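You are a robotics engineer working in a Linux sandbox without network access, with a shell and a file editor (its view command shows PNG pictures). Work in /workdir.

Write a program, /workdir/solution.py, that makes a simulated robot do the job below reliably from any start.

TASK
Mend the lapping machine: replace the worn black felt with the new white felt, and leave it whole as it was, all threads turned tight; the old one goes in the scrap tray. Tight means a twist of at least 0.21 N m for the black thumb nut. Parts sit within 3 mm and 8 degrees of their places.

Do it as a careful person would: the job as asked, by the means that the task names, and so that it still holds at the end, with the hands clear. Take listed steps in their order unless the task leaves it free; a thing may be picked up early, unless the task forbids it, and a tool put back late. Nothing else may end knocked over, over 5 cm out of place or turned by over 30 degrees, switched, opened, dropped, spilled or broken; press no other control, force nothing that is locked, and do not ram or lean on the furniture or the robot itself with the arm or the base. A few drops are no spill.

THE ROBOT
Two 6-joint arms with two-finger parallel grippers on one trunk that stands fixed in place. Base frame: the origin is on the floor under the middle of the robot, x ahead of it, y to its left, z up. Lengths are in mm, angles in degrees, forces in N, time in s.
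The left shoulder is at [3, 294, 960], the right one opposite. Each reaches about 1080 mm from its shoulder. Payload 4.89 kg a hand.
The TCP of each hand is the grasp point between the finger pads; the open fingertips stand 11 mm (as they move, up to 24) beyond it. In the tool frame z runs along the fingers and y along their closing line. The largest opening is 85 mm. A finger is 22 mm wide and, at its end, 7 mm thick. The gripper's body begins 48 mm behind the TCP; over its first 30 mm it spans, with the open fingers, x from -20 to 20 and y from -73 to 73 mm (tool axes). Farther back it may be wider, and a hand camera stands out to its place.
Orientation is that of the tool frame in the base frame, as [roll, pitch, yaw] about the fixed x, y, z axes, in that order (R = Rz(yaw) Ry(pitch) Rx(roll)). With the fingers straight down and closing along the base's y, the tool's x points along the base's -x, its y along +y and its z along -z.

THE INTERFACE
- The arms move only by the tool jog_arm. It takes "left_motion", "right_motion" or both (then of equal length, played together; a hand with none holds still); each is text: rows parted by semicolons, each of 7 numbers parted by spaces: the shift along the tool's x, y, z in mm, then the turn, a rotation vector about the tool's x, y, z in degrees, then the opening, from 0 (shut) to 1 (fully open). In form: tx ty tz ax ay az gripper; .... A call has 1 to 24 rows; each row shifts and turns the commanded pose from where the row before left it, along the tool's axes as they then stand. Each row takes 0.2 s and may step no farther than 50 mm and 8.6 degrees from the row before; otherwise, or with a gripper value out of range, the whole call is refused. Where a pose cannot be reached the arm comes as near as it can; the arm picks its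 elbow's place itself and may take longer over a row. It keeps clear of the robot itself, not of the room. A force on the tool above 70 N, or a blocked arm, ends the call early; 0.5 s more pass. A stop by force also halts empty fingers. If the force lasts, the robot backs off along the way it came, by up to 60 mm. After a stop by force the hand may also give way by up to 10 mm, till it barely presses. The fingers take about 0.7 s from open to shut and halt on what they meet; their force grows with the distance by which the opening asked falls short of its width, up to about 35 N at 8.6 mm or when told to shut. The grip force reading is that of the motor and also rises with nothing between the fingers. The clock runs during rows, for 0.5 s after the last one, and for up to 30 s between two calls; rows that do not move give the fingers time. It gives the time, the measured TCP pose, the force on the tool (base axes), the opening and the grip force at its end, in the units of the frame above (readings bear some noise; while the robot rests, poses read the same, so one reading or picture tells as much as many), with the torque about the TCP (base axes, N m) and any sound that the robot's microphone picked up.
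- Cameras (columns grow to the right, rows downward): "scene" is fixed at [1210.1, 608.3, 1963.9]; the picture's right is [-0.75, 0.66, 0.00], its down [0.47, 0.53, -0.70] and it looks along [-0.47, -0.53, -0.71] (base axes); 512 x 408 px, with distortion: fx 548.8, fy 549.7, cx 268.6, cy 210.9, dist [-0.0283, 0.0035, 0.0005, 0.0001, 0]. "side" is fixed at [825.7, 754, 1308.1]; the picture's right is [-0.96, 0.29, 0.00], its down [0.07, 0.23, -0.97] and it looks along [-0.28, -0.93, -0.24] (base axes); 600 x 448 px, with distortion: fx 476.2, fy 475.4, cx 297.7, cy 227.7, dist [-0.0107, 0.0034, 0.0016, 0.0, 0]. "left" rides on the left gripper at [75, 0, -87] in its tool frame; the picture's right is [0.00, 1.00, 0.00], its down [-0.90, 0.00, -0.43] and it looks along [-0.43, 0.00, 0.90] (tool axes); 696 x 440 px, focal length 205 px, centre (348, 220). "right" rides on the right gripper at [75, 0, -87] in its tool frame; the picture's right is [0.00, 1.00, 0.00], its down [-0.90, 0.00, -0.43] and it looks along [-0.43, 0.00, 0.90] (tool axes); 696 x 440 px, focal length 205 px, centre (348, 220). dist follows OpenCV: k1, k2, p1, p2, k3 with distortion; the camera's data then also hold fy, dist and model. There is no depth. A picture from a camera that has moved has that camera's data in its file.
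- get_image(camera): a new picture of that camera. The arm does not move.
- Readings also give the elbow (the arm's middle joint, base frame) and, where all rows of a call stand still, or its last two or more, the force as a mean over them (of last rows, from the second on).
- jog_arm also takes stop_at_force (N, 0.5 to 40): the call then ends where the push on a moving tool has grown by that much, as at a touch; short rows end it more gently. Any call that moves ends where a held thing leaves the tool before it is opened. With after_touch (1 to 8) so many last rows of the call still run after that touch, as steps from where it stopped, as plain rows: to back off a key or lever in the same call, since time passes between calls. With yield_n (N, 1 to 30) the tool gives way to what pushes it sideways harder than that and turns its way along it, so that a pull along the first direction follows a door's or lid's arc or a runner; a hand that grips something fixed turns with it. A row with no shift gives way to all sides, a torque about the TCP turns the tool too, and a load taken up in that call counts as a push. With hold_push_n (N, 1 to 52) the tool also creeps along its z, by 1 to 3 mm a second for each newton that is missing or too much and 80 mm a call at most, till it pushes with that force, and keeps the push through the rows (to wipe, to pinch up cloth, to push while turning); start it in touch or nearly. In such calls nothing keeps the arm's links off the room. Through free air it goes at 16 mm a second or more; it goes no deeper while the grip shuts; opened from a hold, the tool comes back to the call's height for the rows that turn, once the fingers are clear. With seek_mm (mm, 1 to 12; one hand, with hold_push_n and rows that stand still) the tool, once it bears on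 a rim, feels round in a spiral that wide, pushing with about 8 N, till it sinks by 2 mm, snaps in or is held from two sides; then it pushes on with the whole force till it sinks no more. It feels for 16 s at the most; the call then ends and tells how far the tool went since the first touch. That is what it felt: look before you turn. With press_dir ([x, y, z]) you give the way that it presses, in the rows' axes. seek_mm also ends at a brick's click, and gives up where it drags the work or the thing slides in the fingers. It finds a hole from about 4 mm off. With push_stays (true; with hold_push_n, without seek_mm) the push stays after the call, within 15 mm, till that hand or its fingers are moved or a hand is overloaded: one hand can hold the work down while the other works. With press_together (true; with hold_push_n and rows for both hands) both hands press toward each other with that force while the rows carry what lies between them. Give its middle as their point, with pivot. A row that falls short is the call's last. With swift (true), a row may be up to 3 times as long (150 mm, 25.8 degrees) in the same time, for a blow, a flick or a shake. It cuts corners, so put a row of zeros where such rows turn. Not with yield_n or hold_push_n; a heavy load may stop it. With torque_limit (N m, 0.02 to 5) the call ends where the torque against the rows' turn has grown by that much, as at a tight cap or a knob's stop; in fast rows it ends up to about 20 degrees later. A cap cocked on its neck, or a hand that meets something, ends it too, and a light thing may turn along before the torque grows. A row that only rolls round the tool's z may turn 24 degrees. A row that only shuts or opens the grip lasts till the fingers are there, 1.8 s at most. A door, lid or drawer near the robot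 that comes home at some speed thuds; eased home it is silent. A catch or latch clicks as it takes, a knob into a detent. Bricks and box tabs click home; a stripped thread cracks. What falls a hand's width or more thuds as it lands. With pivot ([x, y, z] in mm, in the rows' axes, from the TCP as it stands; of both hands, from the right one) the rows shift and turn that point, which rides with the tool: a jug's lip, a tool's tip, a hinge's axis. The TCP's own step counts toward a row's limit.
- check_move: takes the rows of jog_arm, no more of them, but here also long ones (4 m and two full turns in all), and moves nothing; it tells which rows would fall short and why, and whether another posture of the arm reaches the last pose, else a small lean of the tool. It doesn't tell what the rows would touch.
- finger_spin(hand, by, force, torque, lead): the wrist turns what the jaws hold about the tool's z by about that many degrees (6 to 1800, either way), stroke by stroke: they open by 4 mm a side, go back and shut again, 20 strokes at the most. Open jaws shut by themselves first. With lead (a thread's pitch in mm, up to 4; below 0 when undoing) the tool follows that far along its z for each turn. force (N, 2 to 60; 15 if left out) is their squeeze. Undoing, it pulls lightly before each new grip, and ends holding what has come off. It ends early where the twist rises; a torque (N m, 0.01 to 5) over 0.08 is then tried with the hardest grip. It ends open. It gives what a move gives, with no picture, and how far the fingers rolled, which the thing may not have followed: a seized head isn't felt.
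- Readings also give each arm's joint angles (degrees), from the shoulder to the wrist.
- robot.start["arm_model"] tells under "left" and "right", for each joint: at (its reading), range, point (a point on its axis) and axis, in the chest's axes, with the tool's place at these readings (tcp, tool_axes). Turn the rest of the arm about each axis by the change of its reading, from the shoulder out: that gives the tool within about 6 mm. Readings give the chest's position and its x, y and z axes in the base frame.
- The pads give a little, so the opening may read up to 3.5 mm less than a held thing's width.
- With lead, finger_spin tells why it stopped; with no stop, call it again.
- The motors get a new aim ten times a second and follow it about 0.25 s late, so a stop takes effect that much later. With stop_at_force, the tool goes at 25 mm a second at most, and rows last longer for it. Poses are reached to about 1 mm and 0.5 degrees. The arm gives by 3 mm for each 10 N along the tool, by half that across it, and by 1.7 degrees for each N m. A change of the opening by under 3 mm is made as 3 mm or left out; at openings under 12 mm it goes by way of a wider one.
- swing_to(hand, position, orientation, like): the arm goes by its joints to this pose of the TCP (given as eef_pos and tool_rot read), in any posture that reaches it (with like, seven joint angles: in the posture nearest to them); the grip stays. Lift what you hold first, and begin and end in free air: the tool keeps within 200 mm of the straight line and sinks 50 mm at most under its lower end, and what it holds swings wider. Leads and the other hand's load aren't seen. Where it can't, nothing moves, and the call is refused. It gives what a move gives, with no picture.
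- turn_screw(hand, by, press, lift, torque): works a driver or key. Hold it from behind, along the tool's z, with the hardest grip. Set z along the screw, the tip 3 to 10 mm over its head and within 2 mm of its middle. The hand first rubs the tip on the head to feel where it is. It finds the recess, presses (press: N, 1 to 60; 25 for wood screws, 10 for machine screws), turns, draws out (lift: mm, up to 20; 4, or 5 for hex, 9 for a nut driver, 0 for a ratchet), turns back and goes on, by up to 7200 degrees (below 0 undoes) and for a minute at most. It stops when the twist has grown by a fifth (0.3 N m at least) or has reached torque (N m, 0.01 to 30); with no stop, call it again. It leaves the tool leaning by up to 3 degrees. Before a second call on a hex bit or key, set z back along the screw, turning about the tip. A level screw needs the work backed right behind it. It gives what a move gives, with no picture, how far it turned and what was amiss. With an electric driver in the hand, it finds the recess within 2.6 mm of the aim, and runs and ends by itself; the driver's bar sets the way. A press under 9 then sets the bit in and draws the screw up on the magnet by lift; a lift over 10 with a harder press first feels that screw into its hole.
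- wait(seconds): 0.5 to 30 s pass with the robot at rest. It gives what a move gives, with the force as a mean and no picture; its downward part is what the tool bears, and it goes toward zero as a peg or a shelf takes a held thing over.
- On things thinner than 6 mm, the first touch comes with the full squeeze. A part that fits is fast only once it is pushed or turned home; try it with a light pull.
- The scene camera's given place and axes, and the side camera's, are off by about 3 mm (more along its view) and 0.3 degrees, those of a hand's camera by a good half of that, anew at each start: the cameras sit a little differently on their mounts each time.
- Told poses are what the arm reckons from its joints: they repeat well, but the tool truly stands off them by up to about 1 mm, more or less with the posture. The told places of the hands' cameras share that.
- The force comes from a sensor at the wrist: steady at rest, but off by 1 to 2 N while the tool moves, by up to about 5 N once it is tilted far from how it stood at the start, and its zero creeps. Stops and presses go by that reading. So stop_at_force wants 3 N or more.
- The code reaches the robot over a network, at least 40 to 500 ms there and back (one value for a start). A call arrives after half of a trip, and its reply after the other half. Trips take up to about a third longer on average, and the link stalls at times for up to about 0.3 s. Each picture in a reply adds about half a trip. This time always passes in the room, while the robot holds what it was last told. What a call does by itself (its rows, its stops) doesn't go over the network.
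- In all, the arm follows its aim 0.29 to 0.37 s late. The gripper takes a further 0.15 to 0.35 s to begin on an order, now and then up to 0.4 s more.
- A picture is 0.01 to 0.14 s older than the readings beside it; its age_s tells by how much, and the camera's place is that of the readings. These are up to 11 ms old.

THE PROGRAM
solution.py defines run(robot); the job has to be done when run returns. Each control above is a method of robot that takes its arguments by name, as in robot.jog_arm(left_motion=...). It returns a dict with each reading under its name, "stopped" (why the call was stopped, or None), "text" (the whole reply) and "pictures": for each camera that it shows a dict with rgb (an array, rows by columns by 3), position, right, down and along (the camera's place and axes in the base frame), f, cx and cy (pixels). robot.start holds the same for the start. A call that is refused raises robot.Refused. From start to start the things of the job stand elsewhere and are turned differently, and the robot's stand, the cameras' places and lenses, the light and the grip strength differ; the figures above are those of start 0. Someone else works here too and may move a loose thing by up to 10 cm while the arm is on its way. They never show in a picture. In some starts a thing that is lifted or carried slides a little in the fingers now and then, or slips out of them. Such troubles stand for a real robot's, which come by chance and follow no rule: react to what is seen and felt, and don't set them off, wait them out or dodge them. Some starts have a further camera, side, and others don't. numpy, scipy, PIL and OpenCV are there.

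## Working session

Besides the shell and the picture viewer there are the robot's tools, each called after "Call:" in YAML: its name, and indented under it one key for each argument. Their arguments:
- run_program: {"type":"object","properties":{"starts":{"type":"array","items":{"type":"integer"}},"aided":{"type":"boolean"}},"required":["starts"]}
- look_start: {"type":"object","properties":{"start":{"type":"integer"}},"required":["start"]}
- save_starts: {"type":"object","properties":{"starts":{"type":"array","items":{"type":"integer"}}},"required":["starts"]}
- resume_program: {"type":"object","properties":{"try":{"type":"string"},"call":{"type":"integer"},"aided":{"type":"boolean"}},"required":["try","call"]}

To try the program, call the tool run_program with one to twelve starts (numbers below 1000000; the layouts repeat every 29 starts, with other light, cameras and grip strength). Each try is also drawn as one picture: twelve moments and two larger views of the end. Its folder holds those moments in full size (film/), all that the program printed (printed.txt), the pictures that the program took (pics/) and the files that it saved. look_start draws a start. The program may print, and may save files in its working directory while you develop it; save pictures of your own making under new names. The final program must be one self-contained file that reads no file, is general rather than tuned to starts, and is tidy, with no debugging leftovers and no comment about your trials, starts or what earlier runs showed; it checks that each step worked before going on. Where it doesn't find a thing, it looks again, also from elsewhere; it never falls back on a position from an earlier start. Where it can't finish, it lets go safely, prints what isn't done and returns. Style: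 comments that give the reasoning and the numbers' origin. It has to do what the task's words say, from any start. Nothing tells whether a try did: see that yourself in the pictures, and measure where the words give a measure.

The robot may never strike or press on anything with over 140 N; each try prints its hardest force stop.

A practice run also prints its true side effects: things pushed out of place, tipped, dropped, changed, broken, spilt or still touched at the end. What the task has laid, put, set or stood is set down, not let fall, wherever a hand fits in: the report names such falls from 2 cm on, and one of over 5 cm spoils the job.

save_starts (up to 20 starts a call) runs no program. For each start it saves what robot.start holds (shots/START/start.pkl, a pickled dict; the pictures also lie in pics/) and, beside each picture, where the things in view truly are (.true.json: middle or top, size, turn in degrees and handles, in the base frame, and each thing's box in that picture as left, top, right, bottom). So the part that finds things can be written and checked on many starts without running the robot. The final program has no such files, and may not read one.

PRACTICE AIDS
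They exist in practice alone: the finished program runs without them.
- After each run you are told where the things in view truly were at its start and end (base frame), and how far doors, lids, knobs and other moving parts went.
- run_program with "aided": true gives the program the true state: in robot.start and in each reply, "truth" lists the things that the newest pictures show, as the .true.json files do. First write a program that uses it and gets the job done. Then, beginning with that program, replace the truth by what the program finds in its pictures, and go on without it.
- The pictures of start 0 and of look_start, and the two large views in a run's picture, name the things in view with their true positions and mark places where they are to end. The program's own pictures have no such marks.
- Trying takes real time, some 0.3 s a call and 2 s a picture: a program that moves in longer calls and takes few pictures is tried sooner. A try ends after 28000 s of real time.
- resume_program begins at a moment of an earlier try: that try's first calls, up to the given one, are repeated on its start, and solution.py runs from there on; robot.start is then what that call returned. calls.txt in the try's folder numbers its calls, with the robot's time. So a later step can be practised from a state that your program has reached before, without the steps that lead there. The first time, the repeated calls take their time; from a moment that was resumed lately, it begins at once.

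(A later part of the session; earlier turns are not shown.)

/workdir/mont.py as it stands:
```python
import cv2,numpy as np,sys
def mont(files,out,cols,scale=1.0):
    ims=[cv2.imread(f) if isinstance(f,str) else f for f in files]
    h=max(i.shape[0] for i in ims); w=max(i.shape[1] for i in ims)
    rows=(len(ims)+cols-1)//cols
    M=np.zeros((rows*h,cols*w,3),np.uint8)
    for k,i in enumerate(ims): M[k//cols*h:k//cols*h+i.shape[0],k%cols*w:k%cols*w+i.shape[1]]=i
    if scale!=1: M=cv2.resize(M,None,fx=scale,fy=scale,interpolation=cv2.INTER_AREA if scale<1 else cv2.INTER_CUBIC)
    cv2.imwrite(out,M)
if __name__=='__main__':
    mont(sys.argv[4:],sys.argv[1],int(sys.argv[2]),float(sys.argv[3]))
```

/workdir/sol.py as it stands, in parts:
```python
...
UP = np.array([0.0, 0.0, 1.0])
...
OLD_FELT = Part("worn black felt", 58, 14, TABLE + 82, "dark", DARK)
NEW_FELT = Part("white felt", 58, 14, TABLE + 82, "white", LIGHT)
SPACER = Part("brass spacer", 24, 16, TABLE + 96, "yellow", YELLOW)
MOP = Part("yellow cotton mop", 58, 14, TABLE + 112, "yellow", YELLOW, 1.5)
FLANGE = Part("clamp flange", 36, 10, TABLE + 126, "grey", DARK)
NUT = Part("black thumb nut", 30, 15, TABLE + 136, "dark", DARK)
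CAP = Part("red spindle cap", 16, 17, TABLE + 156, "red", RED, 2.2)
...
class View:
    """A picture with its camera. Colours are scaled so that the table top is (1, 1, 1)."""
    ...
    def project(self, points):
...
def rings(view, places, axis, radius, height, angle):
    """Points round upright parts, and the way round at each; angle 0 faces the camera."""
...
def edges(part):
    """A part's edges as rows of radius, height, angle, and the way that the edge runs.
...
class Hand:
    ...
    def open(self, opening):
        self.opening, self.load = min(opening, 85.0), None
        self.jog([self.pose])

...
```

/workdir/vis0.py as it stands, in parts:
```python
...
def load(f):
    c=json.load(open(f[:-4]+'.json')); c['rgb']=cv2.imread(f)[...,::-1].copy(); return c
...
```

View /workdir/v/m1.png

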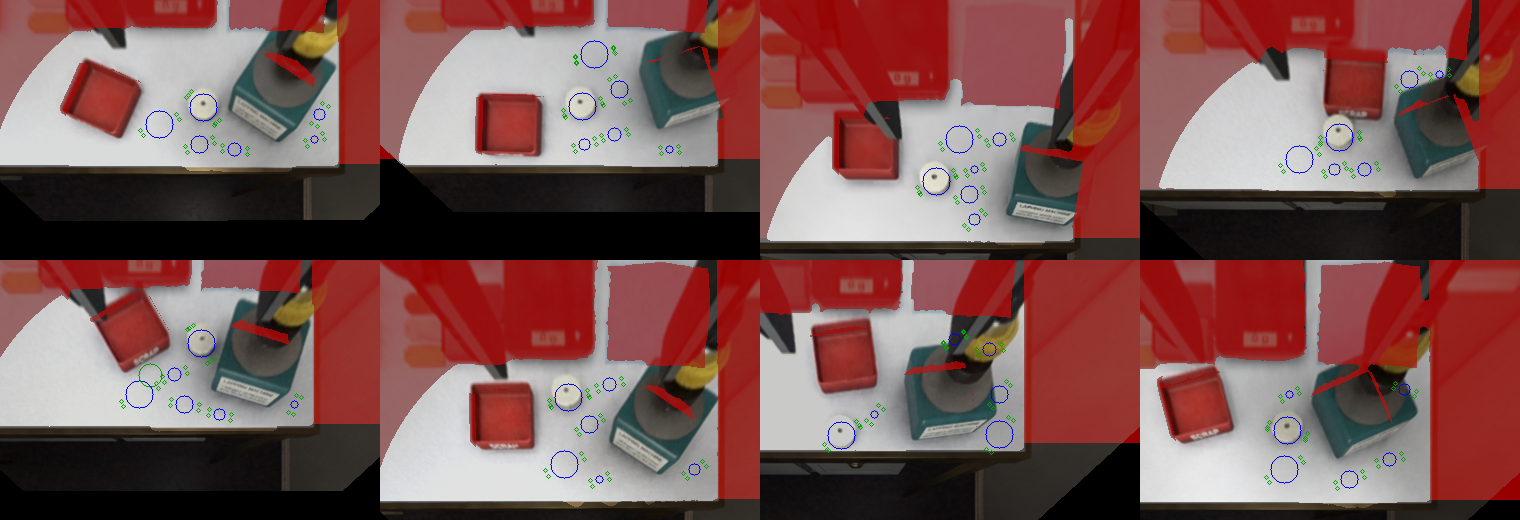

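Call:
run_program:
  starts: [8,0,10,16]
  aided: true

```text
start 8: the program ran to its end; ended at 268 s after 162 calls; force stops 0; side effects: lm flange is still touched; picture: runs/013_start8/film.png
truly, at the start (base frame, mm): lapping machine middle [739.0, -130.0, 1022.0], turned -90.0 degrees; white felt middle [676.0, -2.0, 947.0], turned -73.0 degrees; brass spacer middle [739.0, -130.0, 1044.0], turned -90.0 degrees; yellow cotton mop middle [739.0, -130.0, 1059.0], turned -90.0 degrees; clamp flange middle [739.0, -130.0, 1071.0], turned -90.0 degrees; black thumb nut middle [739.0, -130.0, 1083.0], turned -90.0 degrees; red spindle cap middle [739.0, -130.0, 1104.0], turned -90.0 degrees; worn black felt middle [739.0, -130.0, 1029.0], turned -90.0 degrees; scrap tray top [692.0, 172.0, 944.0], turned -71.0 degrees
truly, at the end (base frame, mm): lapping machine middle [739.0, -130.0, 1022.0], turned -90.0 degrees; white felt middle [676.0, -2.0, 947.0], turned -73.0 degrees; brass spacer middle [739.0, -130.0, 1044.0], turned -90.0 degrees; yellow cotton mop middle [739.0, -130.0, 1059.0], turned -90.0 degrees; clamp flange middle [630.0, -179.0, 945.0], turned -92.0 degrees; black thumb nut middle [629.0, -110.0, 947.0], turned -171.0 degrees; red spindle cap middle [740.0, 10.0, 948.0], turned -80.0 degrees; worn black felt middle [739.0, -130.0, 1029.0], turned -90.0 degrees; scrap tray top [692.0, 172.0, 944.0], turned -71.0 degrees; bench scale tare button middle [834.0, 10.0, 959.0], slid to -0.0 (shut 0.0, open 2.0); polishing cloth middle [908.0, -147.0, 941.0], its own corners [[808.0, -43.0, 941.0], [802.0, -241.0, 941.0], [1001.0, -247.0, 941.0], [1007.0, -50.0, 941.0]], 100% lying open; scrap tray middle [692.0,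 172.0, 952.0], turned -71.0 degrees; bench scale middle [920.0, 65.0, 949.0], turned -90.0 degrees
truly, parts that move: bench scale tare button slides from 0 (shut) to 2 (open) mm: -0 at the start, -0 to -0 on the way, -0 at the end
FAILED Trouble('the clamp flange did not come to rest where it should')
calls 162

start 0: the program ran to its end; ended at 389 s after 231 calls; force stops 0; side effects: none; picture: runs/013_start0/film.png
truly, at the start (base frame, mm): lapping machine middle [814.0, -178.0, 1022.0], turned -123.0 degrees; white felt middle [804.0, -47.0, 947.0], turned -108.0 degrees; brass spacer middle [814.0, -178.0, 1044.0], turned -123.0 degrees; yellow cotton mop middle [814.0, -178.0, 1059.0], turned -123.0 degrees; clamp flange middle [814.0, -178.0, 1071.0], turned -123.0 degrees; black thumb nut middle [814.0, -178.0, 1083.0], turned -123.0 degrees; red spindle cap middle [814.0, -178.0, 1104.0], turned -123.0 degrees; worn black felt middle [814.0, -178.0, 1029.0], turned -123.0 degrees; scrap tray top [810.0, 144.0, 944.0], turned -114.0 degrees
truly, at the end (base frame, mm): lapping machine middle [814.0, -178.0, 1022.0], turned -123.0 degrees; white felt middle [804.0, -47.0, 947.0], turned -108.0 degrees; brass spacer middle [729.0, 80.0, 948.0], turned -93.0 degrees; yellow cotton mop middle [740.0, 0.0, 947.0], turned -119.0 degrees; clamp flange middle [740.0, -270.0, 945.0], turned -90.0 degrees; black thumb nut middle [720.0, -80.0, 947.0], turned 167.0 degrees; red spindle cap middle [709.0, -159.0, 948.0], turned -171.0 degrees; worn black felt middle [812.0, 142.0, 951.0], turned -113.0 degrees; scrap tray top [810.0, 144.0, 944.0], turned -114.0 degrees; bench scale tare button middle [984.0, -40.0, 959.0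], slid to -0.0 (shut 0.0, open 2.0); scrap tray middle [810.0, 144.0, 952.0], turned -114.0 degrees; bench scale middle [1070.0, 15.0, 949.0], turned -90.0 degrees; polishing cloth middle [1057.0, -197.0, 941.0], its own corners [[958.0, -94.0, 941.0], [952.0, -291.0, 941.0], [1151.0, -297.0, 941.0], [1157.0, -100.0, 941.0]], 100% lying open; ink pad middle [1035.0, 163.0, 948.0], turned -90.0 degrees; tan leather gift tag middle [975.0, 265.0, 941.0], turned -90.0 degrees; pink leather gift tag middle [1027.0, 265.0, 941.0], turned -90.0 degrees
truly, parts that move: bench scale tare button slides from 0 (shut) to 2 (open) mm: -0 at the start, -0 to -0 on the way, -0 at the end
FAILED Trouble('the white felt is not where it was')
calls 231

start 10: the program ran to its end; ended at 716 s after 427 calls; force stops 0; side effects: none; picture: runs/013_start10/film.png
truly, at the start (base frame, mm): lapping machine middle [797.0, -137.0, 1022.0], turned -107.0 degrees; white felt middle [852.0, -43.0, 947.0], turned -119.0 degrees; brass spacer middle [797.0, -137.0, 1044.0], turned -107.0 degrees; yellow cotton mop middle [797.0, -137.0, 1059.0], turned -107.0 degrees; clamp flange middle [797.0, -137.0, 1071.0], turned -107.0 degrees; black thumb nut middle [797.0, -137.0, 1083.0], turned -107.0 degrees; red spindle cap middle [797.0, -137.0, 1104.0], turned -107.0 degrees; worn black felt middle [797.0, -137.0, 1029.0], turned -107.0 degrees; scrap tray top [865.0, 91.0, 944.0], turned -60.0 degrees
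truly, at the end (base frame, mm): lapping machine middle [797.0, -137.0, 1022.0], turned -107.0 degrees; white felt middle [797.0, -136.0, 1029.0], turned -48.0 degrees; brass spacer middle [797.0, -136.0, 1044.0], turned -109.0 degrees; yellow cotton mop middle [797.0, -136.0, 1059.0], turned -108.0 degrees; clamp flange middle [797.0, -136.0, 1071.0], turned -109.0 degrees; black thumb nut middle [797.0, -137.0, 1083.0], turned -51.0 degrees; red spindle cap middle [797.0, -137.0, 1104.0], turned -107.0 degrees; worn black felt middle [865.0, 90.0, 951.0], turned -124.0 degrees; scrap tray top [865.0, 91.0, 944.0], turned -60.0 degrees; bench scale tare button middle [984.0, 10.0, 959.0], slid to -0.0 (shut 0.0, open 2.0); scrap tray middle [865.0, 91.0, 952.0], turned -60.0 degrees; polishing cloth middle [1058.0, -147.0, 941.0], its own corners [[958.0, -43.0, 941.0], [952.0, -241.0, 941.0], [1151.0, -247.0, 941.0], [1157.0, -50.0, 941.0]], 100% lying open; bench scale middle [1070.0, 65.0, 949.0], turned -90.0 degrees
truly, parts that move: bench scale tare button slides from 0 (shut) to 2 (open) mm: -0 at the start, -0 to -0 on the way, -0 at the end; top drawer slides from 0 (shut) to 475 (open) mm: 0 at the start, 0 to 0 on the way, 0 at the end
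calls 427

start 16: the program ran to its end; ended at 620 s after 326 calls; force stops 0; side effects: lm flange is still touched; picture: runs/013_start16/film.png
truly, at the start (base frame, mm): lapping machine middle [721.0, 6.0, 1022.0], turned -83.0 degrees; white felt middle [669.0, 196.0, 947.0], turned -88.0 degrees; brass spacer middle [721.0, 6.0, 1044.0], turned -83.0 degrees; yellow cotton mop middle [721.0, 6.0, 1059.0], turned -83.0 degrees; clamp flange middle [721.0, 6.0, 1071.0], turned -83.0 degrees; black thumb nut middle [721.0, 6.0, 1083.0], turned -83.0 degrees; red spindle cap middle [721.0, 6.0, 1104.0], turned -83.0 degrees; worn black felt middle [721.0, 6.0, 1029.0], turned -83.0 degrees; scrap tray top [808.0, 187.0, 944.0], turned 98.0 degrees
truly, at the end (base frame, mm): lapping machine middle [721.0, 6.0, 1022.0], turned -83.0 degrees; white felt middle [721.0, 5.0, 1029.0], turned -101.0 degrees; brass spacer middle [721.0, 6.0, 1044.0], turned -82.0 degrees; yellow cotton mop middle [721.0, 6.0, 1059.0], turned -81.0 degrees; clamp flange middle [721.0, 6.0, 1074.0], turned -82.0 degrees; black thumb nut middle [840.0, -110.0, 947.0], turned -173.0 degrees; red spindle cap middle [710.0, 130.0, 948.0], turned -54.0 degrees; worn black felt middle [800.0, 181.0, 951.0], turned -62.0 degrees; scrap tray top [808.0, 187.0, 944.0], turned 98.0 degrees; scrap tray middle [808.0, 187.0, 952.0], turned 98.0 degrees; bench scale tare button middle [934.0, 110.0, 959.0], slid to -0.0 (shut 0.0, open 2.0); polishing cloth middle [1008.0, -47.0, 941.0], its own corners [[908.0, 56.0, 941.0], [902.0, -141.0, 941.0], [1101.0, -147.0, 941.0], [1107.0, 50.0, 941.0]], 100% lying open; bench scale middle [1020.0, 165.0, 949.0], turned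 -90.0 degrees; ink pad middle [985.0, 313.0, 948.0], turned -90.0 degrees
truly, parts that move: bench scale tare button slides from 0 (shut) to 2 (open) mm: -0 at the start, -0 to -0 on the way, -0 at the end
FAILED Trouble('the clamp flange did not reach its seat')
calls 326
```

```bash
cd /workdir && cut -c1-210 runs/013_start10/log.txt | grep -v "TRUE" | sed -n 1,135p
```

```text
> work
   #1 t3 r13  [344.9, -179.3, 1300.3] j6 19 F [0.1, 0.1, -0.1] Mz 0.0 w 85.1  
> find_machine
  = find_round plate 1002.00 -> ([ 796.9 -142.3 1002. ] 0.50) (0.5s)
  = find_round plate 1002.00 -> ([ 794.9 -136.6 1002. ] 0.48) (0.2s)
  = find_round plate 1002.00 -> (None 0.00) (0.1s)
  = find_round plate 1002.00 -> ([ 797.2 -135.9 1002. ] 0.40) (0.2s)
  = route [ 344.9 -179.3 1300.3   -0.1    0.1] [ 796.9  -142.3  1154.     10.85    0.  ] 85.00 None -> ([ 796.9  -142.3  1154.     10.85    0.  ]) (0.0s)
   #2 t9 r18  [796.3, -141.5, 1154.1] j6 0 F [0.0, 0.0, -0.1] Mz 0.0 w 85.1  
   #3 look right
  = find_round plate 1002.00 [ 796.9 -142.3 1002. ] 130 -> ([ 796.8 -137.1 1002. ] 0.58) (0.1s)
> measure_machine [ 796.8 -137.1]
> move_machine [ 796.8 -137.1]
   #4 t11 r2  [796.6, -136.7, 1139.9] j6 0 F [0.1, -0.9, 0.2] Mz 0.0 w 85.1  
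   #5 t13 r6  [796.5, -136.1, 1139.6] j6 120 F [0.0, 0.0, 0.1] Mz 0.0 w 85.1  
   #6 t14 r1  [796.5, -136.0, 1139.5] j6 120 F [-0.3, -0.2, 0.4] Mz 0.0 w 85.1  
   #7 look right
   #8 t16 r1  [796.5, -136.0, 1139.5] j6 120 F [-0.2, 0.0, 0.2] Mz 0.0 w 85.1  
   #9 t18 r6  [796.6, -136.1, 1139.6] j6 -0 F [-0.1, 0.0, -0.1] Mz -0.01 w 85.1  
   #10 t19 r1  [796.6, -136.1, 1139.6] j6 0 F [-0.1, 0.0, -0.1] Mz -0.01 w 85.1  
   #11 look right
   #12 t20 r1  [796.6, -136.1, 1139.6] j6 0 F [0.1, -0.1, -0.3] Mz -0.01 w 85.1  
   #13 t22 r6  [796.9, -136.5, 1139.9] j6 -120 F [0.1, 0.1, -0.2] Mz -0.01 w 85.1  
   #14 t23 r1  [796.8, -136.5, 1139.9] j6 -120 F [-0.3, -0.2, -0.4] Mz -0.01 w 85.1  
   #15 look right
  = find_round plate 1002.00 [ 796.8 -137.1] 25 -> ([ 797.6 -137.4 1002. ] 0.52) (0.0s)
  = find_round cap 1096.00 [ 797.6 -137.4 1002. ] 6 -> ([ 798.3 -135.6 1096. ] 0.60) (0.0s)
  = find_round plate 1002.00 [ 796.8 -137.1] 25 -> ([ 796.8 -137.1 1002. ] 0.58) (0.0s)
  = find_round cap 1096.00 [ 796.8 -137.1 1002. ] 6 -> ([ 794.7 -137.3 1096. ] 0.67) (0.0s)
  = find_round plate 1002.00 [ 796.8 -137.1] 25 -> ([ 796.9 -138.1 1002. ] 0.57) (0.0s)
  = find_round cap 1096.00 [ 796.9 -138.1 1002. ] 6 -> ([ 797.8 -139.3 1096. ] 0.59) (0.0s)
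  = calibrate [ 796.8 -137.1] -> ([-0.71  1.72 -5.03 -0.17 -0.04 -0.03] [ 797.02 -137.48] 0.24) (0.2s)
> move_machine [ 797.02 -137.48]
   #16 t26 r6  [796.9, -136.3, 1139.8] j6 0 F [0.1, 0.3, -0.2] Mz -0.01 w 85.1  
  = measure_machine -> True (0.5s)
> survey
  = route [ 796.8  -137.1  1140.     11.23    0.  ] [ 722.17    9.58 1154.     23.2     0.  ] 85.00 None -> ([ 786.53 -122.41 1140.      3.35    0.  ] [ 722.97   -3.22 1154.38   18.51    0.46] [ 722.17    9.58 
   #17 t28 r2  [786.5, -121.9, 1140.1] j6 9 F [0.5, -0.9, -0.7] Mz -0.01 w 85.1  
   #18 t30 r5  [722.7, -2.8, 1154.0] j6 4 F [0.1, -0.4, -0.3] Mz 0.0 w 85.1  
   #19 t31 r2  [722.0, 10.2, 1153.9] j6 0 F [0.2, -0.4, 0.2] Mz -0.01 w 85.1  
   #20 look right
  = find_round white 940.00 [ 722.17    9.58 1154.     23.2     0.  ] 280 -> ([851.37 -45.02 940.  ] 0.63) (0.8s)
  = find_tray -> ([866.  90.] 30.00 0.94) (1.6s)
  = route [ 722.17    9.58 1154.     23.2     0.  ] [ 608.57  147.53 1154.     36.2     0.  ] 85.00 None -> ([ 608.57  147.53 1154.     36.2     0.  ]) (0.0s)
   #21 t36 r7  [607.8, 148.0, 1154.4] j6 0 F [0.3, 0.5, -0.2] Mz -0.01 w 85.1  
   #22 look right
  = find_round white 940.00 [ 608.57  147.53 1154.     36.2     0.  ] 280 -> ([853.57 -46.97 940.  ] 0.54) (0.5s)
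  = find_tray -> ([866.  86.] 30.00 0.47) (1.6s)
> plan_parking
> table_grip white
  = table_grip -> [848.31 -40.03 963.7  -58.45  40.  ] (0.0s)
  = parking nut (0) -> [720.   -50.   965.19 -10.93   0.  ] (0.4s)
  = parking flange (0) -> [790.   10.  964.3  21.4   0. ] (0.4s)
  = parking cap (0) -> [740.    20.   966.6   23.38   0.  ] (0.4s)
  = parking mop (0 15 30) -> [740.  100.  961.1  28.4   0. ] (0.4s)
  = parking spacer (0 15 30) -> [ 740.   -230.    966.58   54.67    0.  ] (0.7s)
> take_off cap
  = route [ 608.57  147.53 1154.     36.2     0.  ] [ 797.02 -137.48 1146.6    11.2     0.  ] 30.00 None -> ([ 609.73  133.18 1146.6    36.86    0.  ] [ 793.39 -129.41 1157.06   12.2     0.72] [ 797.02 -137.48 
   #23 t44 r2  [609.5, 133.7, 1147.1] j6 -1 F [0.0, 0.0, 0.0] Mz 0.0 w 30.4  
   #24 t47 r12  [793.6, -129.2, 1157.6] j6 -1 F [-0.4, 0.3, -0.5] Mz 0.0 w 30.4  
   #25 t48 r2  [796.7, -136.6, 1146.7] j6 -0 F [-0.2, -0.2, 0.1] Mz 0.0 w 30.4  
> check_machine
   #26 look right
  = find_round plate 1002.00 [ 797.02 -137.48] 12 -> ([ 795.82 -137.78 1002.  ] 0.59) (0.0s)
   #27 t50 r1  [796.6, -136.6, 1145.8] j6 -0 F [-0.3, 0.0, 0.2] Mz 0.0 w 30.4  
   #28 t51 r2  [797.0, -137.8, 1145.8] j6 0 F [-0.5, -0.3, 0.1] Mz 0.0 w 30.4  
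   #29 t52 r2  [797.5, -137.7, 1145.3] j6 -0 F [-0.2, -0.5, -0.5] Mz 0.0 w 30.4  
> grip cap [ 0.   0.  26.6] [ 797.02 -137.48 1122.6    11.2     0.  ]
   #30 t54 r5 {'stop_at_force': 5} [797.5, -137.8, 1121.9] j6 -0 F [-0.1, -0.4, 0.4] Mz 0.01 w 30.4  
   #31 t56 r1  [797.4, -137.3, 1122.0] j6 -0 F [-0.1, 0.0, 0.5] Mz -0.02 w 16.0  
   #32 t57 r3  [797.1, -137.7, 1146.3] j6 -0 F [0.2, -0.3, -0.5] Mz -0.02 w 16.0  heard: pop
> check_load cap
   #33 look right
> park cap
  = route [ 797.02 -137.48 1147.2    11.2     0.  ] [ 740.     20.   1008.6    23.38    0.  ] 16 (cap [ 0.   0.  26.6]) -> ([ 775.36 -106.07 1153.58   32.69    0.  ] [ 760.04  -93.6  1129.72   46.17    0.  ] [ 
   #34 t60 r5  [775.4, -106.4, 1153.5] j6 -19 F [1.0, -0.9, -1.2] Mz -0.01 w 16.0  
   #35 t62 r3  [760.3, -94.0, 1129.3] j6 -31 F [0.3, -0.8, 0.0] Mz -0.01 w 16.0  
   #36 t64 r6  [740.3, 20.8, 1008.2] j6 0 F [0.4, -0.7, -0.6] Mz 0.0 w 16.0  
> check_load cap
   #37 look right
> set_down cap [740.    20.   966.6   23.38   0.  ]
   #38 t66 r3  [740.8, 20.0, 974.0] j6 0 F [0.0, -0.2, 0.6] Mz 0.01 w 16.0  
   #39 t67 r2  [740.2, 20.7, 974.0] j6 0 F [0.2, -0.3, 0.0] Mz -0.01 w 16.0  
   #40 t68 r2  [739.8, 19.7, 975.2] j6 -0 F [0.3, -0.2, 0.4] Mz 0.0 w 16.0  
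   #41 t70 r7 {'stop_at_force': 3} [740.0, 19.7, 966.3] j6 -0 F [-0.2, -1.0, 1.0] Mz 0.01 w 16.0 stopped in row 7 (right hand): the force on the tool changed by as much as was asked; the commanded pose now l 
   #42 t72 r1  [739.9, 19.6, 966.3] j6 -0 F [0.5, -0.2, 0.0] Mz 0.01 w 29.6  
   #43 t74 r3  [739.7, 19.5, 1009.1] j6 -0 F [0.1, -0.1, -0.9] Mz -0.02 w 29.6  
   #44 look right
  = find_round cap 940.00 [740.   19.7 940. ] 12 -> ([739.5  19.1 940. ] 0.62) (0.0s)
> take_off nut
  = route [ 740.     20.   1008.6    23.38    0.  ] [ 797.02 -137.48 1145.19   11.2     0.  ] 44.00 None -> ([ 758.98 -106.83 1145.11    4.58    1.28] [ 793.88 -129.13 1144.86    8.      0.  ] [ 797.02 -137.48 
   #45 t77 r7  [759.1, -107.4, 1145.8] j6 9 F [0.0, -0.5, -0.2] Mz -0.02 w 43.7  
   #46 t78 r3  [793.6, -129.4, 1145.2] j6 4 F [-0.4, 0.4, 0.0] Mz 0.01 w 43.7  
   #47 t80 r2  [797.1, -137.4, 1145.5] j6 -0 F [-0.1, -0.3, 0.4] Mz 0.01 w 43.7  
> check_machine
   #48 look right
  = find_round plate 1002.00 [ 797.02 -137.48] 12 -> ([ 795.72 -137.78 1002.  ] 0.59) (0.0s)
   #49 t81 r2  [797.1, -137.5, 1123.4] j6 -0 F [-0.4, 0.0, 0.3] Mz 0.0 w 43.7  
   #50 t82 r2  [797.3, -137.5, 1121.8] j6 0 F [-0.1, -0.2, 0.0] Mz 0.0 w 43.7  
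   #51 t84 r2  [796.9, -137.5, 1122.3] j6 -0 F [0.2, -0.8, -0.1] Mz 0.0 w 43.7  
   #52 t86 r5 {'stop_at_force': 5} [797.0, -137.5, 1100.9] j6 -0 F [0.1, -0.3, -0.2] Mz 0.0 w 43.7  
> centre_on_nut
   #53 t88 r6  [796.9, -137.7, 1100.6] j6 -120 F [-0.3, -0.1, -0.3] Mz 0.0 w 43.7  
   #54 t89 r1  [796.9, -137.7, 1100.7] j6 -120 F [-0.2, -0.1, -0.1] Mz 0.0 w 43.7  
   #55 t90 r2  [796.9, -137.9, 1101.9] j6 -120 F [0.8, -0.2, -0.1] Mz -0.01 w 43.7  
   #56 t91 r2  [796.9, -137.5, 1100.9] j6 -120 F [-0.2, -0.3, 0.1] Mz 0.0 w 43.7  
   #57 t93 r1  [797.4, -137.0, 1100.8] j6 -120 F [1.3, 1.4, -0.1] Mz 0.04 w 29.6  
   #58 t94 r1  [797.4, -137.0, 1100.8] j6 -120 F [0.8, -0.9, 0.5] Mz -0.01 w 29.6  
> move_machine [ 797.51 -137.05]
   #59 t95 r1  [797.4, -137.0, 1100.8] j6 -120 F [-0.1, -0.8, -0.3] Mz -0.01 w 44.1  
   #60 t97 r4  [797.3, -136.7, 1101.5] j6 -30 F [0.0, 0.2, -0.3] Mz -0.02 w 44.1  
   #61 t98 r1  [797.4, -136.9, 1101.2] j6 -30 F [0.3, 0.4, -0.4] Mz -0.01 w 44.1  
   #62 t100 r1  [797.6, -137.0, 1101.3] j6 -30 F [1.0, -0.6, 0.0] Mz 0.04 w 29.6  
   #63 t101 r1  [797.6, -137.0, 1101.3] j6 -30 F [2.3, -0.3, -0.6] Mz 0.06 w 29.6  
> move_machine [ 797.71 -137.27]
   #64 t103 r1  [797.6, -137.0, 1101.4] j6 -30 F [0.0, 0.4, -0.6] Mz 0.0 w 44.1  
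   #65 t104 r4  [797.5, -136.7, 1100.5] j6 60 F [-0.3, -0.2, 0.1] Mz 0.0 w 44.1  
   #66 t105 r1  [797.6, -136.5, 1100.7] j6 60 F [-0.1, -0.5, 0.2] Mz -0.01 w 44.1  
   #67 t107 r2  [797.9, -138.1, 1100.8] j6 60 F [-0.2, 0.0, 0.1] Mz -0.01 w 44.1  
   #68 t108 r2  [797.6, -136.7, 1101.8] j6 60 F [0.1, 0.0, -0.2] Mz 0.0 w 44.1  
   #69 t110 r1  [797.1, -136.7, 1102.3] j6 60 F [-2.1, 1.0, -0.3] Mz 0.02 w 29.6  
   #70 t111 r1  [797.1, -136.7, 1102.3] j6 60 F [-2.0, 1.6, -0.3] Mz 0.03 w 29.6  
> move_machine [ 797.59 -137.38]
   #71 t113 r1  [797.1, -136.7, 1102.3] j6 60 F [0.5, 0.4, -0.4] Mz -0.01 w 44.5  
   #72 t114 r4  [797.9, -137.1, 1102.0] j6 150 F [0.3, 0.3, -0.8] Mz -0.01 w 44.5  
   #73 t116 r1  [798.0, -137.2, 1101.8] j6 150 F [0.4, 0.3, -0.8] Mz -0.01 w 44.5  
   #74 t117 r2  [797.5, -137.1, 1101.1] j6 150 F [0.8, -0.2, -1.0] Mz 0.0 w 44.5  
   #75 t118 r1  [797.4, -137.1, 1101.0] j6 150 F [0.8, -0.1, 0.5] Mz 0.03 w 29.6  
   #76 t119 r1  [797.4, -137.1, 1101.0] j6 150 F [0.9, 0.0, 0.0] Mz 0.04 w 29.6  
> move_machine [ 797.36 -137.12]
   #77 t121 r1  [797.4, -137.1, 1101.0] j6 150 F [0.9, 0.3, 0.2] Mz 0.0 w 44.1  
> unscrew
> regrip_nut 1076.00 -160.00
   #78 t122 r1  [797.4, -137.1, 1101.0] j6 160 F [0.5, -0.5, -0.8] Mz -0.01 w 44.1  
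   #79 t123 r1  [797.4, -137.1, 1100.9] j6 160 F [0.5, -0.3, -0.6] Mz 0.0 w 44.1  
```

```bash
cd /workdir && for s in 8 0 16; do echo "== $s"; grep -v "^  File\|^    [a-z^~]\|Traceback" runs/013_start$s/log.txt | cut -c1-230 | tail -26; done
```

```text
== 8
      TRUE scrap tray [692.0, 172.0, 952.0] yaw -71.0 tilt 0
> park flange
  = route [ 738.32 -130.55 1143.8    12.64    0.  ] [ 630.   -180.   1006.3    10.32    0.  ] 36 (flange [ 0.   0.  24.3]) -> ([ 713.98 -135.63 1155.14   15.15    0.  ] [ 650.19 -169.41 1104.12   -1.18    0.  ] [ 630.   -180.   10
   #155 t259 r3  [714.1, -135.3, 1155.2] j6 -2 F [0.5, 0.6, -0.4] Mz 0.01 w 35.7  
   #156 t261 r4  [650.2, -169.3, 1104.3] j6 12 F [0.3, 0.4, 0.2] Mz 0.01 w 35.3  
   #157 t262 r5  [629.8, -180.4, 1006.5] j6 0 F [-0.5, 0.4, 0.6] Mz 0.01 w 35.3  
> check_load flange
   #158 look right
      TRUE clamp flange [630.0, -180.0, 983.0] yaw -92.0 tilt 1
      TRUE scrap tray [692.0, 172.0, 944.0] yaw -71.0 tilt None
      TRUE scrap tray [692.0, 172.0, 952.0] yaw -71.0 tilt 0
> set_down flange [ 630.   -180.    964.3    10.32    0.  ]
   #159 t264 r3  [629.6, -180.2, 972.1] j6 0 F [-0.4, 0.5, 0.5] Mz 0.01 w 35.3  
   #160 t265 r2  [630.8, -180.5, 972.6] j6 0 F [-0.4, 0.5, 0.3] Mz 0.01 w 35.3  
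   #161 t266 r2  [629.6, -179.5, 972.2] j6 0 F [-0.3, 0.1, 0.0] Mz 0.01 w 35.3  
   #162 t268 r7 {'stop_at_force': 3} [630.0, -179.5, 969.3] j6 0 F [-0.4, 0.2, 1.4] Mz 0.02 w 35.3 stopped in row 4 (right hand): the force on the tool changed by as much as was asked; the commanded pose now l 
!! set_down the clamp flange did not come to rest where it should
!! park the clamp flange did not come to rest where it should
!! work the clamp flange did not come to rest where it should
         ~~~~^^^
    Job(robot).work()
             ~^^^^^^^^^
             ~^^^^^^^^^
             ~^^^^^^^^^
<run_path>.Trouble: the clamp flange did not come to rest where it should

== 0
   #225 t379 r2  [808.5, 140.4, 975.2] j6 10 F [-2.1, 0.5, -0.3] Mz -0.06 w 58.0  
   #226 t381 r7 {'stop_at_force': 3} [808.3, 140.3, 967.8] j6 10 F [-2.0, 0.1, 0.7] Mz -0.02 w 58.0 stopped in row 7 (right hand): the force on the tool changed by as much as was asked; the commanded pose now l 
   #227 t383 r1  [808.3, 140.3, 967.8] j6 10 F [-2.1, 0.2, 0.1] Mz -0.02 w 71.6  
   #228 t384 r3  [808.1, 140.0, 1010.0] j6 10 F [-2.3, 0.5, -0.4] Mz -0.06 w 71.6  
   #229 look right
      TRUE worn black felt [812.0, 142.0, 951.0] yaw -113.0 tilt 0
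      TRUE scrap tray [810.0, 144.0, 944.0] yaw -114.0 tilt None
      TRUE scrap tray [810.0, 144.0, 952.0] yaw -114.0 tilt 0
  = find_round worn 944.00 [812.61 141.75 944.  ] 12 -> ([812.71 141.85 944.  ] 0.43) (0.0s)
> pick white
> table_grip white
  = table_grip -> [800.56 -47.7  964.04 -45.9   30.  ] (0.0s)
  = route [ 807.69  140.55 1010.04   18.57   30.  ] [ 800.56  -47.7  1006.04  -45.9    30.  ] 72.00 None -> ([ 800.56  -47.7  1006.04  -45.9    30.  ]) (0.0s)
   #230 t388 r13  [800.8, -47.9, 1005.7] j6 68 F [-1.1, 1.6, 0.1] Mz -0.01 w 71.6  
   #231 look right
      TRUE scrap tray [810.0, 144.0, 944.0] yaw -114.0 tilt None
      TRUE scrap tray [810.0, 144.0, 952.0] yaw -114.0 tilt 0
  = find_round white 940.00 [803.73 -50.97 940.  ] 12 -> ([801.83 -39.77 940.  ] 0.14) (0.0s)
!! pick the white felt is not where it was
!! work the white felt is not where it was
         ~~~~^^^
    Job(robot).work()
             ~^^^^^^^^^
             ~^^^^^^^^^
<run_path>.Trouble: the white felt is not where it was

== 16
   #317 t606 r4  [711.5, -27.5, 1151.6] j6 -11 F [-0.1, -0.4, 0.5] Mz 0.0 w 35.6  
   #318 t607 r3  [721.6, 4.4, 1145.0] j6 -0 F [-0.5, -0.7, 1.5] Mz 0.02 w 35.6  
> check_load flange
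   #319 look right
      TRUE clamp flange [721.0, 5.0, 1125.0] yaw -83.0 tilt 0
      TRUE scrap tray [808.0, 187.0, 944.0] yaw 98.0 tilt None
      TRUE scrap tray [808.0, 187.0, 952.0] yaw 98.0 tilt 0
> check_machine
   #320 look right
      TRUE scrap tray [808.0, 187.0, 944.0] yaw 98.0 tilt None
      TRUE scrap tray [808.0, 187.0, 952.0] yaw 98.0 tilt 0
  = find_round plate 1002.00 [721.26   5.86] 12 -> ([ 721.06    5.66 1002.  ] 0.63) (0.0s)
   #321 t610 r2  [722.0, 4.5, 1134.4] j6 0 F [-0.6, -0.3, 0.0] Mz 0.04 w 35.6  
   #322 t612 r2  [721.2, 5.9, 1134.9] j6 0 F [-0.5, 0.0, 0.0] Mz 0.0 w 35.6  
   #323 t613 r2  [721.3, 5.8, 1134.4] j6 -0 F [-0.4, -0.3, 1.2] Mz 0.02 w 35.6  
   #324 t615 r4 {'stop_at_force': 4} [721.4, 5.8, 1123.5] j6 -0 F [-0.5, -0.4, 0.6] Mz 0.02 w 35.6  
   #325 t618 r6 {'stop_at_force': 6} [721.1, 5.8, 1098.2] j6 -0 F [-0.9, 0.5, 0.4] Mz 0.02 w 35.6  
   #326 t620 r6 {'stop_at_force': 3} [721.4, 5.9, 1093.5] j6 -0 F [0.3, -0.1, 0.5] Mz 0.02 w 35.6 stopped in row 5 (right hand): the force on the tool changed by as much as was asked; the commanded pose now l 
!! fit the clamp flange did not reach its seat
!! work the clamp flange did not reach its seat
         ~~~~^^^
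    Job(robot).work()
             ~^^^^^^^^^
             ~^^^^^^^^^
<run_path>.Trouble: the clamp flange did not reach its seat
```

```bash
cd /workdir && python3 mont.py v/m1.png 2 1.0 runs/013_start0/pics/231_right.png runs/013_start0/pics/229_right.png runs/013_start8/pics/154_right.png runs/013_start8/pics/158_right.png; ls runs/013_start8/pics | tr '\n' ' '; grep -B14 "park flange" runs/013_start8/log.txt | cut -c1-200; cut -c1-200 runs/013_start10/log.txt | grep -v "TRUE scrap" | sed -n '/^> unscrew/,/^> park nut/p' | grep -v regrip
```

```text
000_left.json 000_left.png 000_right.json 000_right.png 000_scene.json 000_scene.png 000_side.json 000_side.png 004_right.json 004_right.png 008_right.json 008_right.png 013_right.json 013_right.png 018_right.json 018_right.png 024_right.json 024_right.png 027_right.json 027_right.png 032_right.json 032_right.png 041_right.json 041_right.png 046_right.json 046_right.png 055_right.json 055_right.png 060_right.json 060_right.png 161_right.json 161_right.png 166_right.json 166_right.png 173_right.json 173_right.png 178_right.json 178_right.png 185_right.json 185_right.png 190_right.json 190_right.png       TRUE scrap tray [692.0, 172.0, 952.0] yaw -71.0 tilt 0
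  = find_round plate 1002.00 [ 738.32 -130.55] 12 -> ([ 737.92 -129.85 1002.  ] 0.59) (0.0s)
   #148 t248 r3  [737.6, -131.5, 1106.6] j6 -0 F [-0.5, 0.5, 0.7] Mz 0.01 w 50.5  
   #149 t250 r2  [738.6, -130.2, 1105.7] j6 0 F [-0.5, 0.4, 1.1] Mz 0.02 w 50.5  
   #150 t251 r2  [738.3, -130.6, 1107.0] j6 0 F [-0.2, 0.3, 0.3] Mz 0.0 w 50.5  
> grip flange [ 0.   0.  24.3] [ 738.32 -130.55 1090.3    12.64    0.  ]
   #151 t252 r4 {'stop_at_force': 5} [738.5, -130.4, 1090.6] j6 0 F [0.0, 0.6, 0.5] Mz 0.02 w 50.5  
   #152 t254 r1  [738.5, -130.4, 1090.8] j6 0 F [-0.1, 0.4, 0.9] Mz 0.02 w 35.7  
   #153 t256 r6  [738.3, -130.5, 1143.7] j6 0 F [-0.6, 0.1, -0.5] Mz 0.0 w 35.7  
> check_load flange
   #154 look right
      TRUE clamp flange [739.0, -130.0, 1124.0] yaw -90.0 tilt 0
      TRUE scrap tray [692.0, 172.0, 944.0] yaw -71.0 tilt None
      TRUE scrap tray [692.0, 172.0, 952.0] yaw -71.0 tilt 0
> park flange
> unscrew
   #78 t122 r1  [797.4, -137.1, 1101.0] j6 160 F [0.5, -0.5, -0.8] Mz -0.01 w 44.1  
   #79 t123 r1  [797.4, -137.1, 1100.9] j6 160 F [0.5, -0.3, -0.6] Mz 0.0 w 44.1  
   #80 t125 r1  [797.4, -137.1, 1101.0] j6 160 F [0.7, -1.5, -0.5] Mz -0.01 w 30.0  
   #81 t128 r14  [797.2, -137.2, 1101.9] j6 -160 F [3.2, -1.5, 0.0] Mz -0.05 w 30.0  
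   #82 t130 r1  [796.8, -136.9, 1102.4] j6 -160 F [0.0, -0.4, -0.5] Mz -0.01 w 44.5  
   #83 t133 r14  [797.2, -136.7, 1102.3] j6 160 F [-0.4, -0.2, -0.3] Mz -0.01 w 44.5  
   #84 t134 r1  [797.1, -136.7, 1102.4] j6 160 F [-0.5, -0.3, -0.2] Mz -0.01 w 44.5  
   #85 t136 r2  [796.9, -137.3, 1102.4] j6 160 F [0.0, 0.5, 0.3] Mz 0.0 w 44.5  
   #86 t137 r2  [798.1, -136.9, 1102.6] j6 160 F [0.0, -0.1, -0.9] Mz 0.0 w 44.5  
   #87 t139 r1  [798.0, -136.7, 1102.6] j6 160 F [-0.2, 0.6, -0.3] Mz 0.01 w 30.0  
   #88 t143 r14  [798.2, -137.4, 1103.7] j6 -160 F [0.0, 0.2, -0.4] Mz -0.04 w 30.0  
   #89 t144 r1  [798.2, -137.4, 1103.7] j6 -160 F [0.8, -0.1, 0.1] Mz -0.01 w 44.8  
   #90 t148 r14  [797.9, -137.4, 1103.9] j6 160 F [0.2, 0.5, -0.2] Mz -0.01 w 44.8  
   #91 t149 r1  [797.9, -137.3, 1103.9] j6 160 F [0.2, 0.7, -0.2] Mz 0.0 w 44.8  
   #92 t150 r2  [796.8, -136.6, 1102.9] j6 160 F [0.3, 0.0, 0.0] Mz -0.01 w 44.8  
   #93 t152 r2  [797.7, -137.2, 1104.0] j6 160 F [0.5, 0.1, 0.1] Mz -0.01 w 44.8  
   #94 t154 r1  [797.7, -137.1, 1104.2] j6 160 F [1.1, -0.1, 0.4] Mz -0.04 w 29.6  
   #95 t157 r14  [797.5, -137.1, 1104.9] j6 -160 F [1.2, 0.1, 0.1] Mz -0.05 w 29.6  
   #96 t159 r1  [797.5, -137.1, 1104.9] j6 -160 F [0.7, -0.2, -0.2] Mz -0.01 w 44.5  
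   #97 t162 r14  [797.4, -137.1, 1105.2] j6 160 F [0.2, -0.4, -0.1] Mz -0.01 w 44.5  
   #98 t164 r1  [797.4, -137.1, 1105.2] j6 160 F [0.3, -0.2, 0.0] Mz -0.01 w 44.5  
   #99 t165 r2  [797.8, -137.3, 1104.3] j6 160 F [0.3, 0.1, -0.4] Mz -0.01 w 44.5  
   #100 t166 r2  [797.7, -137.2, 1104.3] j6 160 F [-0.5, -0.1, -0.1] Mz 0.0 w 44.5  
   #101 t168 r1  [797.7, -137.1, 1104.4] j6 160 F [-0.5, 0.0, 0.3] Mz -0.01 w 29.3  
   #102 t171 r14  [797.6, -137.2, 1105.4] j6 -160 F [-1.5, -1.1, -2.9] Mz -0.03 w 29.3  
   #103 t173 r1  [797.6, -137.2, 1105.5] j6 -160 F [-0.2, -0.1, -0.4] Mz 0.0 w 44.1  
   #104 t176 r14  [797.5, -137.2, 1105.3] j6 160 F [0.7, -0.7, -0.2] Mz -0.03 w 44.1  
   #105 t178 r1  [797.4, -137.2, 1105.5] j6 160 F [0.5, -0.5, 0.2] Mz -0.01 w 44.1  
   #106 t179 r2  [797.3, -137.2, 1105.5] j6 160 F [0.1, 0.2, 0.0] Mz -0.01 w 44.1  
   #107 t180 r2  [797.4, -137.3, 1106.9] j6 160 F [0.6, -0.2, 0.4] Mz -0.01 w 44.1  
   #108 t182 r1  [797.4, -137.4, 1107.0] j6 160 F [0.8, -0.8, 2.9] Mz 0.01 w 29.6  
   #109 t185 r14  [797.2, -137.1, 1107.8] j6 -160 F [0.3, -0.4, -0.2] Mz -0.04 w 29.6  
> nut_is_free
   #110 t186 r1  [797.3, -137.1, 1107.8] j6 -160 F [-0.5, -0.4, -5.5] Mz -0.01 w 29.6  
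   #111 t187 r1  [797.2, -137.1, 1107.8] j6 -160 F [0.2, -0.1, -1.4] Mz 0.0 w 29.6  
  = nut_is_free -> False (0.0s)
   #112 t189 r1  [797.2, -137.1, 1107.9] j6 -160 F [0.2, -0.1, -0.5] Mz -0.02 w 44.1  
   #113 t192 r14  [796.9, -137.1, 1107.9] j6 160 F [0.0, 0.0, -0.7] Mz -0.01 w 44.1  
   #114 t193 r1  [797.1, -137.1, 1107.8] j6 160 F [-0.2, 0.2, -0.7] Mz -0.02 w 44.1  
   #115 t195 r2  [797.2, -137.3, 1106.8] j6 160 F [-0.2, 0.7, -0.1] Mz 0.0 w 44.1  
   #116 t196 r1  [797.2, -137.4, 1107.0] j6 160 F [0.2, -0.2, 0.3] Mz -0.01 w 30.0  
   #117 t200 r14  [797.1, -137.2, 1108.1] j6 -160 F [0.8, -0.3, 0.1] Mz -0.03 w 30.0  
> nut_is_free
   #118 t201 r1  [797.2, -137.2, 1108.1] j6 -160 F [-0.4, -0.8, -5.2] Mz 0.01 w 30.0  
   #119 t202 r1  [797.1, -137.2, 1108.1] j6 -160 F [-0.1, -0.5, -1.4] Mz 0.01 w 30.0  
  = nut_is_free -> False (0.0s)
   #120 t204 r1  [797.1, -137.2, 1108.1] j6 -160 F [0.4, -0.6, -0.4] Mz 0.0 w 44.5  
   #121 t207 r14  [797.4, -137.5, 1107.6] j6 160 F [-0.1, 0.2, -0.5] Mz -0.01 w 44.5  
   #122 t208 r1  [797.2, -137.0, 1107.8] j6 160 F [0.4, 0.3, -0.1] Mz -0.01 w 44.5  
   #123 t210 r1  [797.3, -137.3, 1107.9] j6 160 F [0.5, 0.2, -0.4] Mz 0.02 w 29.6  
   #124 t214 r14  [797.1, -136.9, 1109.1] j6 -160 F [0.4, -0.3, -0.6] Mz 0.0 w 29.6  
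> nut_is_free
   #125 t215 r1  [797.4, -137.1, 1111.0] j6 -160 F [0.0, -0.2, -0.7] Mz -0.02 w 29.6  
  = nut_is_free -> True (0.0s)
   #126 t216 r4  [797.5, -137.0, 1144.9] j6 -160 F [-0.1, 0.3, -0.8] Mz -0.02 w 29.6  
> check_load nut
   #127 look right
      TRUE black thumb nut [797.0, -136.0, 1127.0] yaw -27.0 tilt 0
> park nut[ WARN:0@0.010] global loadsave.cpp:275 findDecoder imread_('runs/013_start0/pics/231_right.png'): can't open/read file: check file path/integrity
[ WARN:0@0.010] global loadsave.cpp:275 findDecoder imread_('runs/013_start0/pics/229_right.png'): can't open/read file: check file path/integrity
[ WARN:0@0.010] global loadsave.cpp:275 findDecoder imread_('runs/013_start8/pics/154_right.png'): can't open/read file: check file path/integrity
[ WARN:0@0.010] global loadsave.cpp:275 findDecoder imread_('runs/013_start8/pics/158_right.png'): can't open/read file: check file path/integrity
Traceback (most recent call last):
  File "/workdir/mont.py", line 11, in <module>
    mont(sys.argv[4:],sys.argv[1],int(sys.argv[2]),float(sys.argv[3]))
    ~~~~^^^^^^^^^^^^^^^^^^^^^^^^^^^^^^^^^^^^^^^^^^^^^^^^^^^^^^^^^^^^^^
  File "/workdir/mont.py", line 4, in mont
    h=max(i.shape[0] for i in ims); w=max(i.shape[1] for i in ims)
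  File "/workdir/mont.py", line 4, in <genexpr>
    h=max(i.shape[0] for i in ims); w=max(i.shape[1] for i in ims)
          ^^^^^^^
AttributeError: 'NoneType' object has no attribute 'shape'
```

View /workdir/v/m1.png

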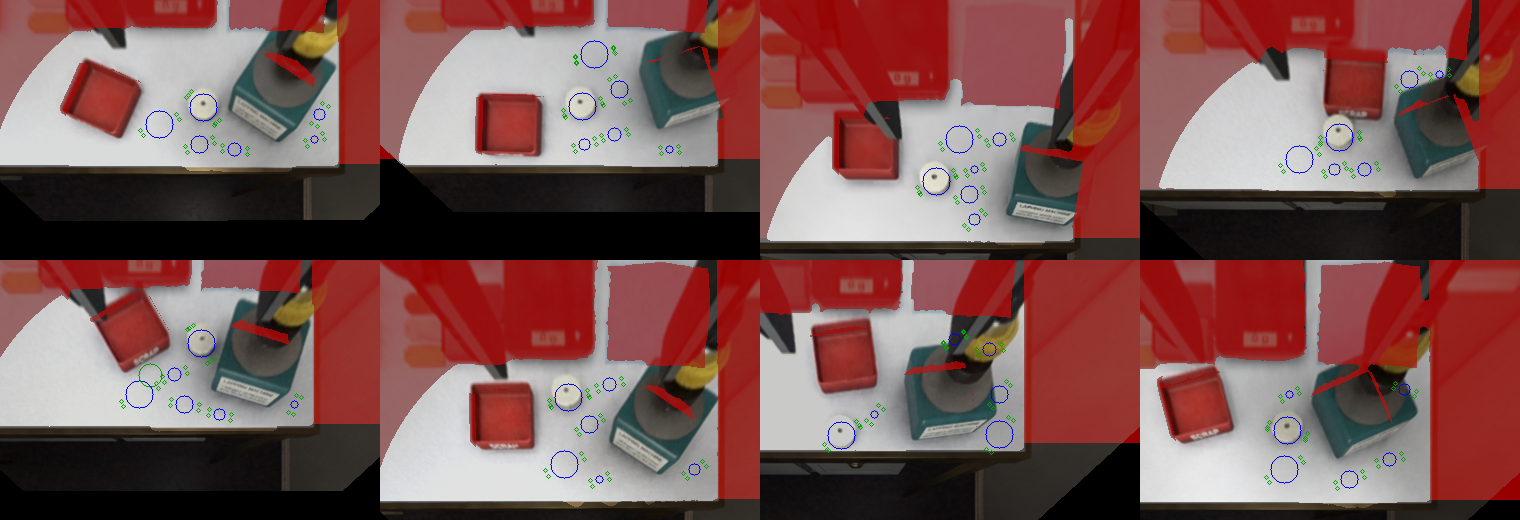

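```bash
cd /workdir && cat > dv.py <<'E'
from sol import *; from vis0 import load; import pickle,glob,time,os
from mont import mont
np.set_printoptions(precision=1,suppress=True,linewidth=220)
PARTS={p.name:p for p in (CAP,NUT,FLANGE,MOP,SPACER,OLD_FELT,NEW_FELT)}
def looks(run):
    L=pickle.load(open(f'runs/{run}/looks.pkl','rb')); fs=[f for f in sorted(glob.glob(f'runs/{run}/pics/*.png'),key=lambda f:int(os.path.basename(f).split('_')[0])) if '/000_' not in f]
    fs=fs[len(fs)-len(L):] if len(fs)>len(L) else fs
    for l,f in zip(L,fs):
        l['file']=f; l['T']={t['name']:t for t in l['truth'] or []}
    return L[:len(fs)]
def view(l): return View(load(l['file']),l['mount'])
def pic(run,n): return [l for l in looks(run) if l['n']==n][0]
def draw(l,part,place,axis=UP,w=110,k=2.5,extra=()):
    v=view(l); c=v.project(place+part.height/2*axis).astype(int); im=cv2.copyMakeBorder(v.picture['rgb'][...,::-1],w,w,w,w,cv2.BORDER_CONSTANT)
    c=np.clip(c,0,[695,439]); im=cv2.resize(im[c[1]:c[1]+2*w,c[0]:c[0]+2*w],None,fx=k,fy=k,interpolation=cv2.INTER_CUBIC)
    for pl,col in [(place,(0,255,0))]+[(e,(255,0,255)) for e in extra]:
        r,h,a,_=edges(part).T
        for p in v.project(rings(v,pl[None],axis,r,h,a)[0][0]): cv2.circle(im,tuple(((p-c+w+.5)*k-.5).round().astype(int)),1,col,-1)
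    return im
E
python3 - <<'E'
from dv import *
mont([pic('013_start0',231)['file'],pic('013_start0',229)['file'],pic('013_start8',154)['file'],pic('013_start8',158)['file']],'v/m1.png',2)
E
```

```text
(no output)
```

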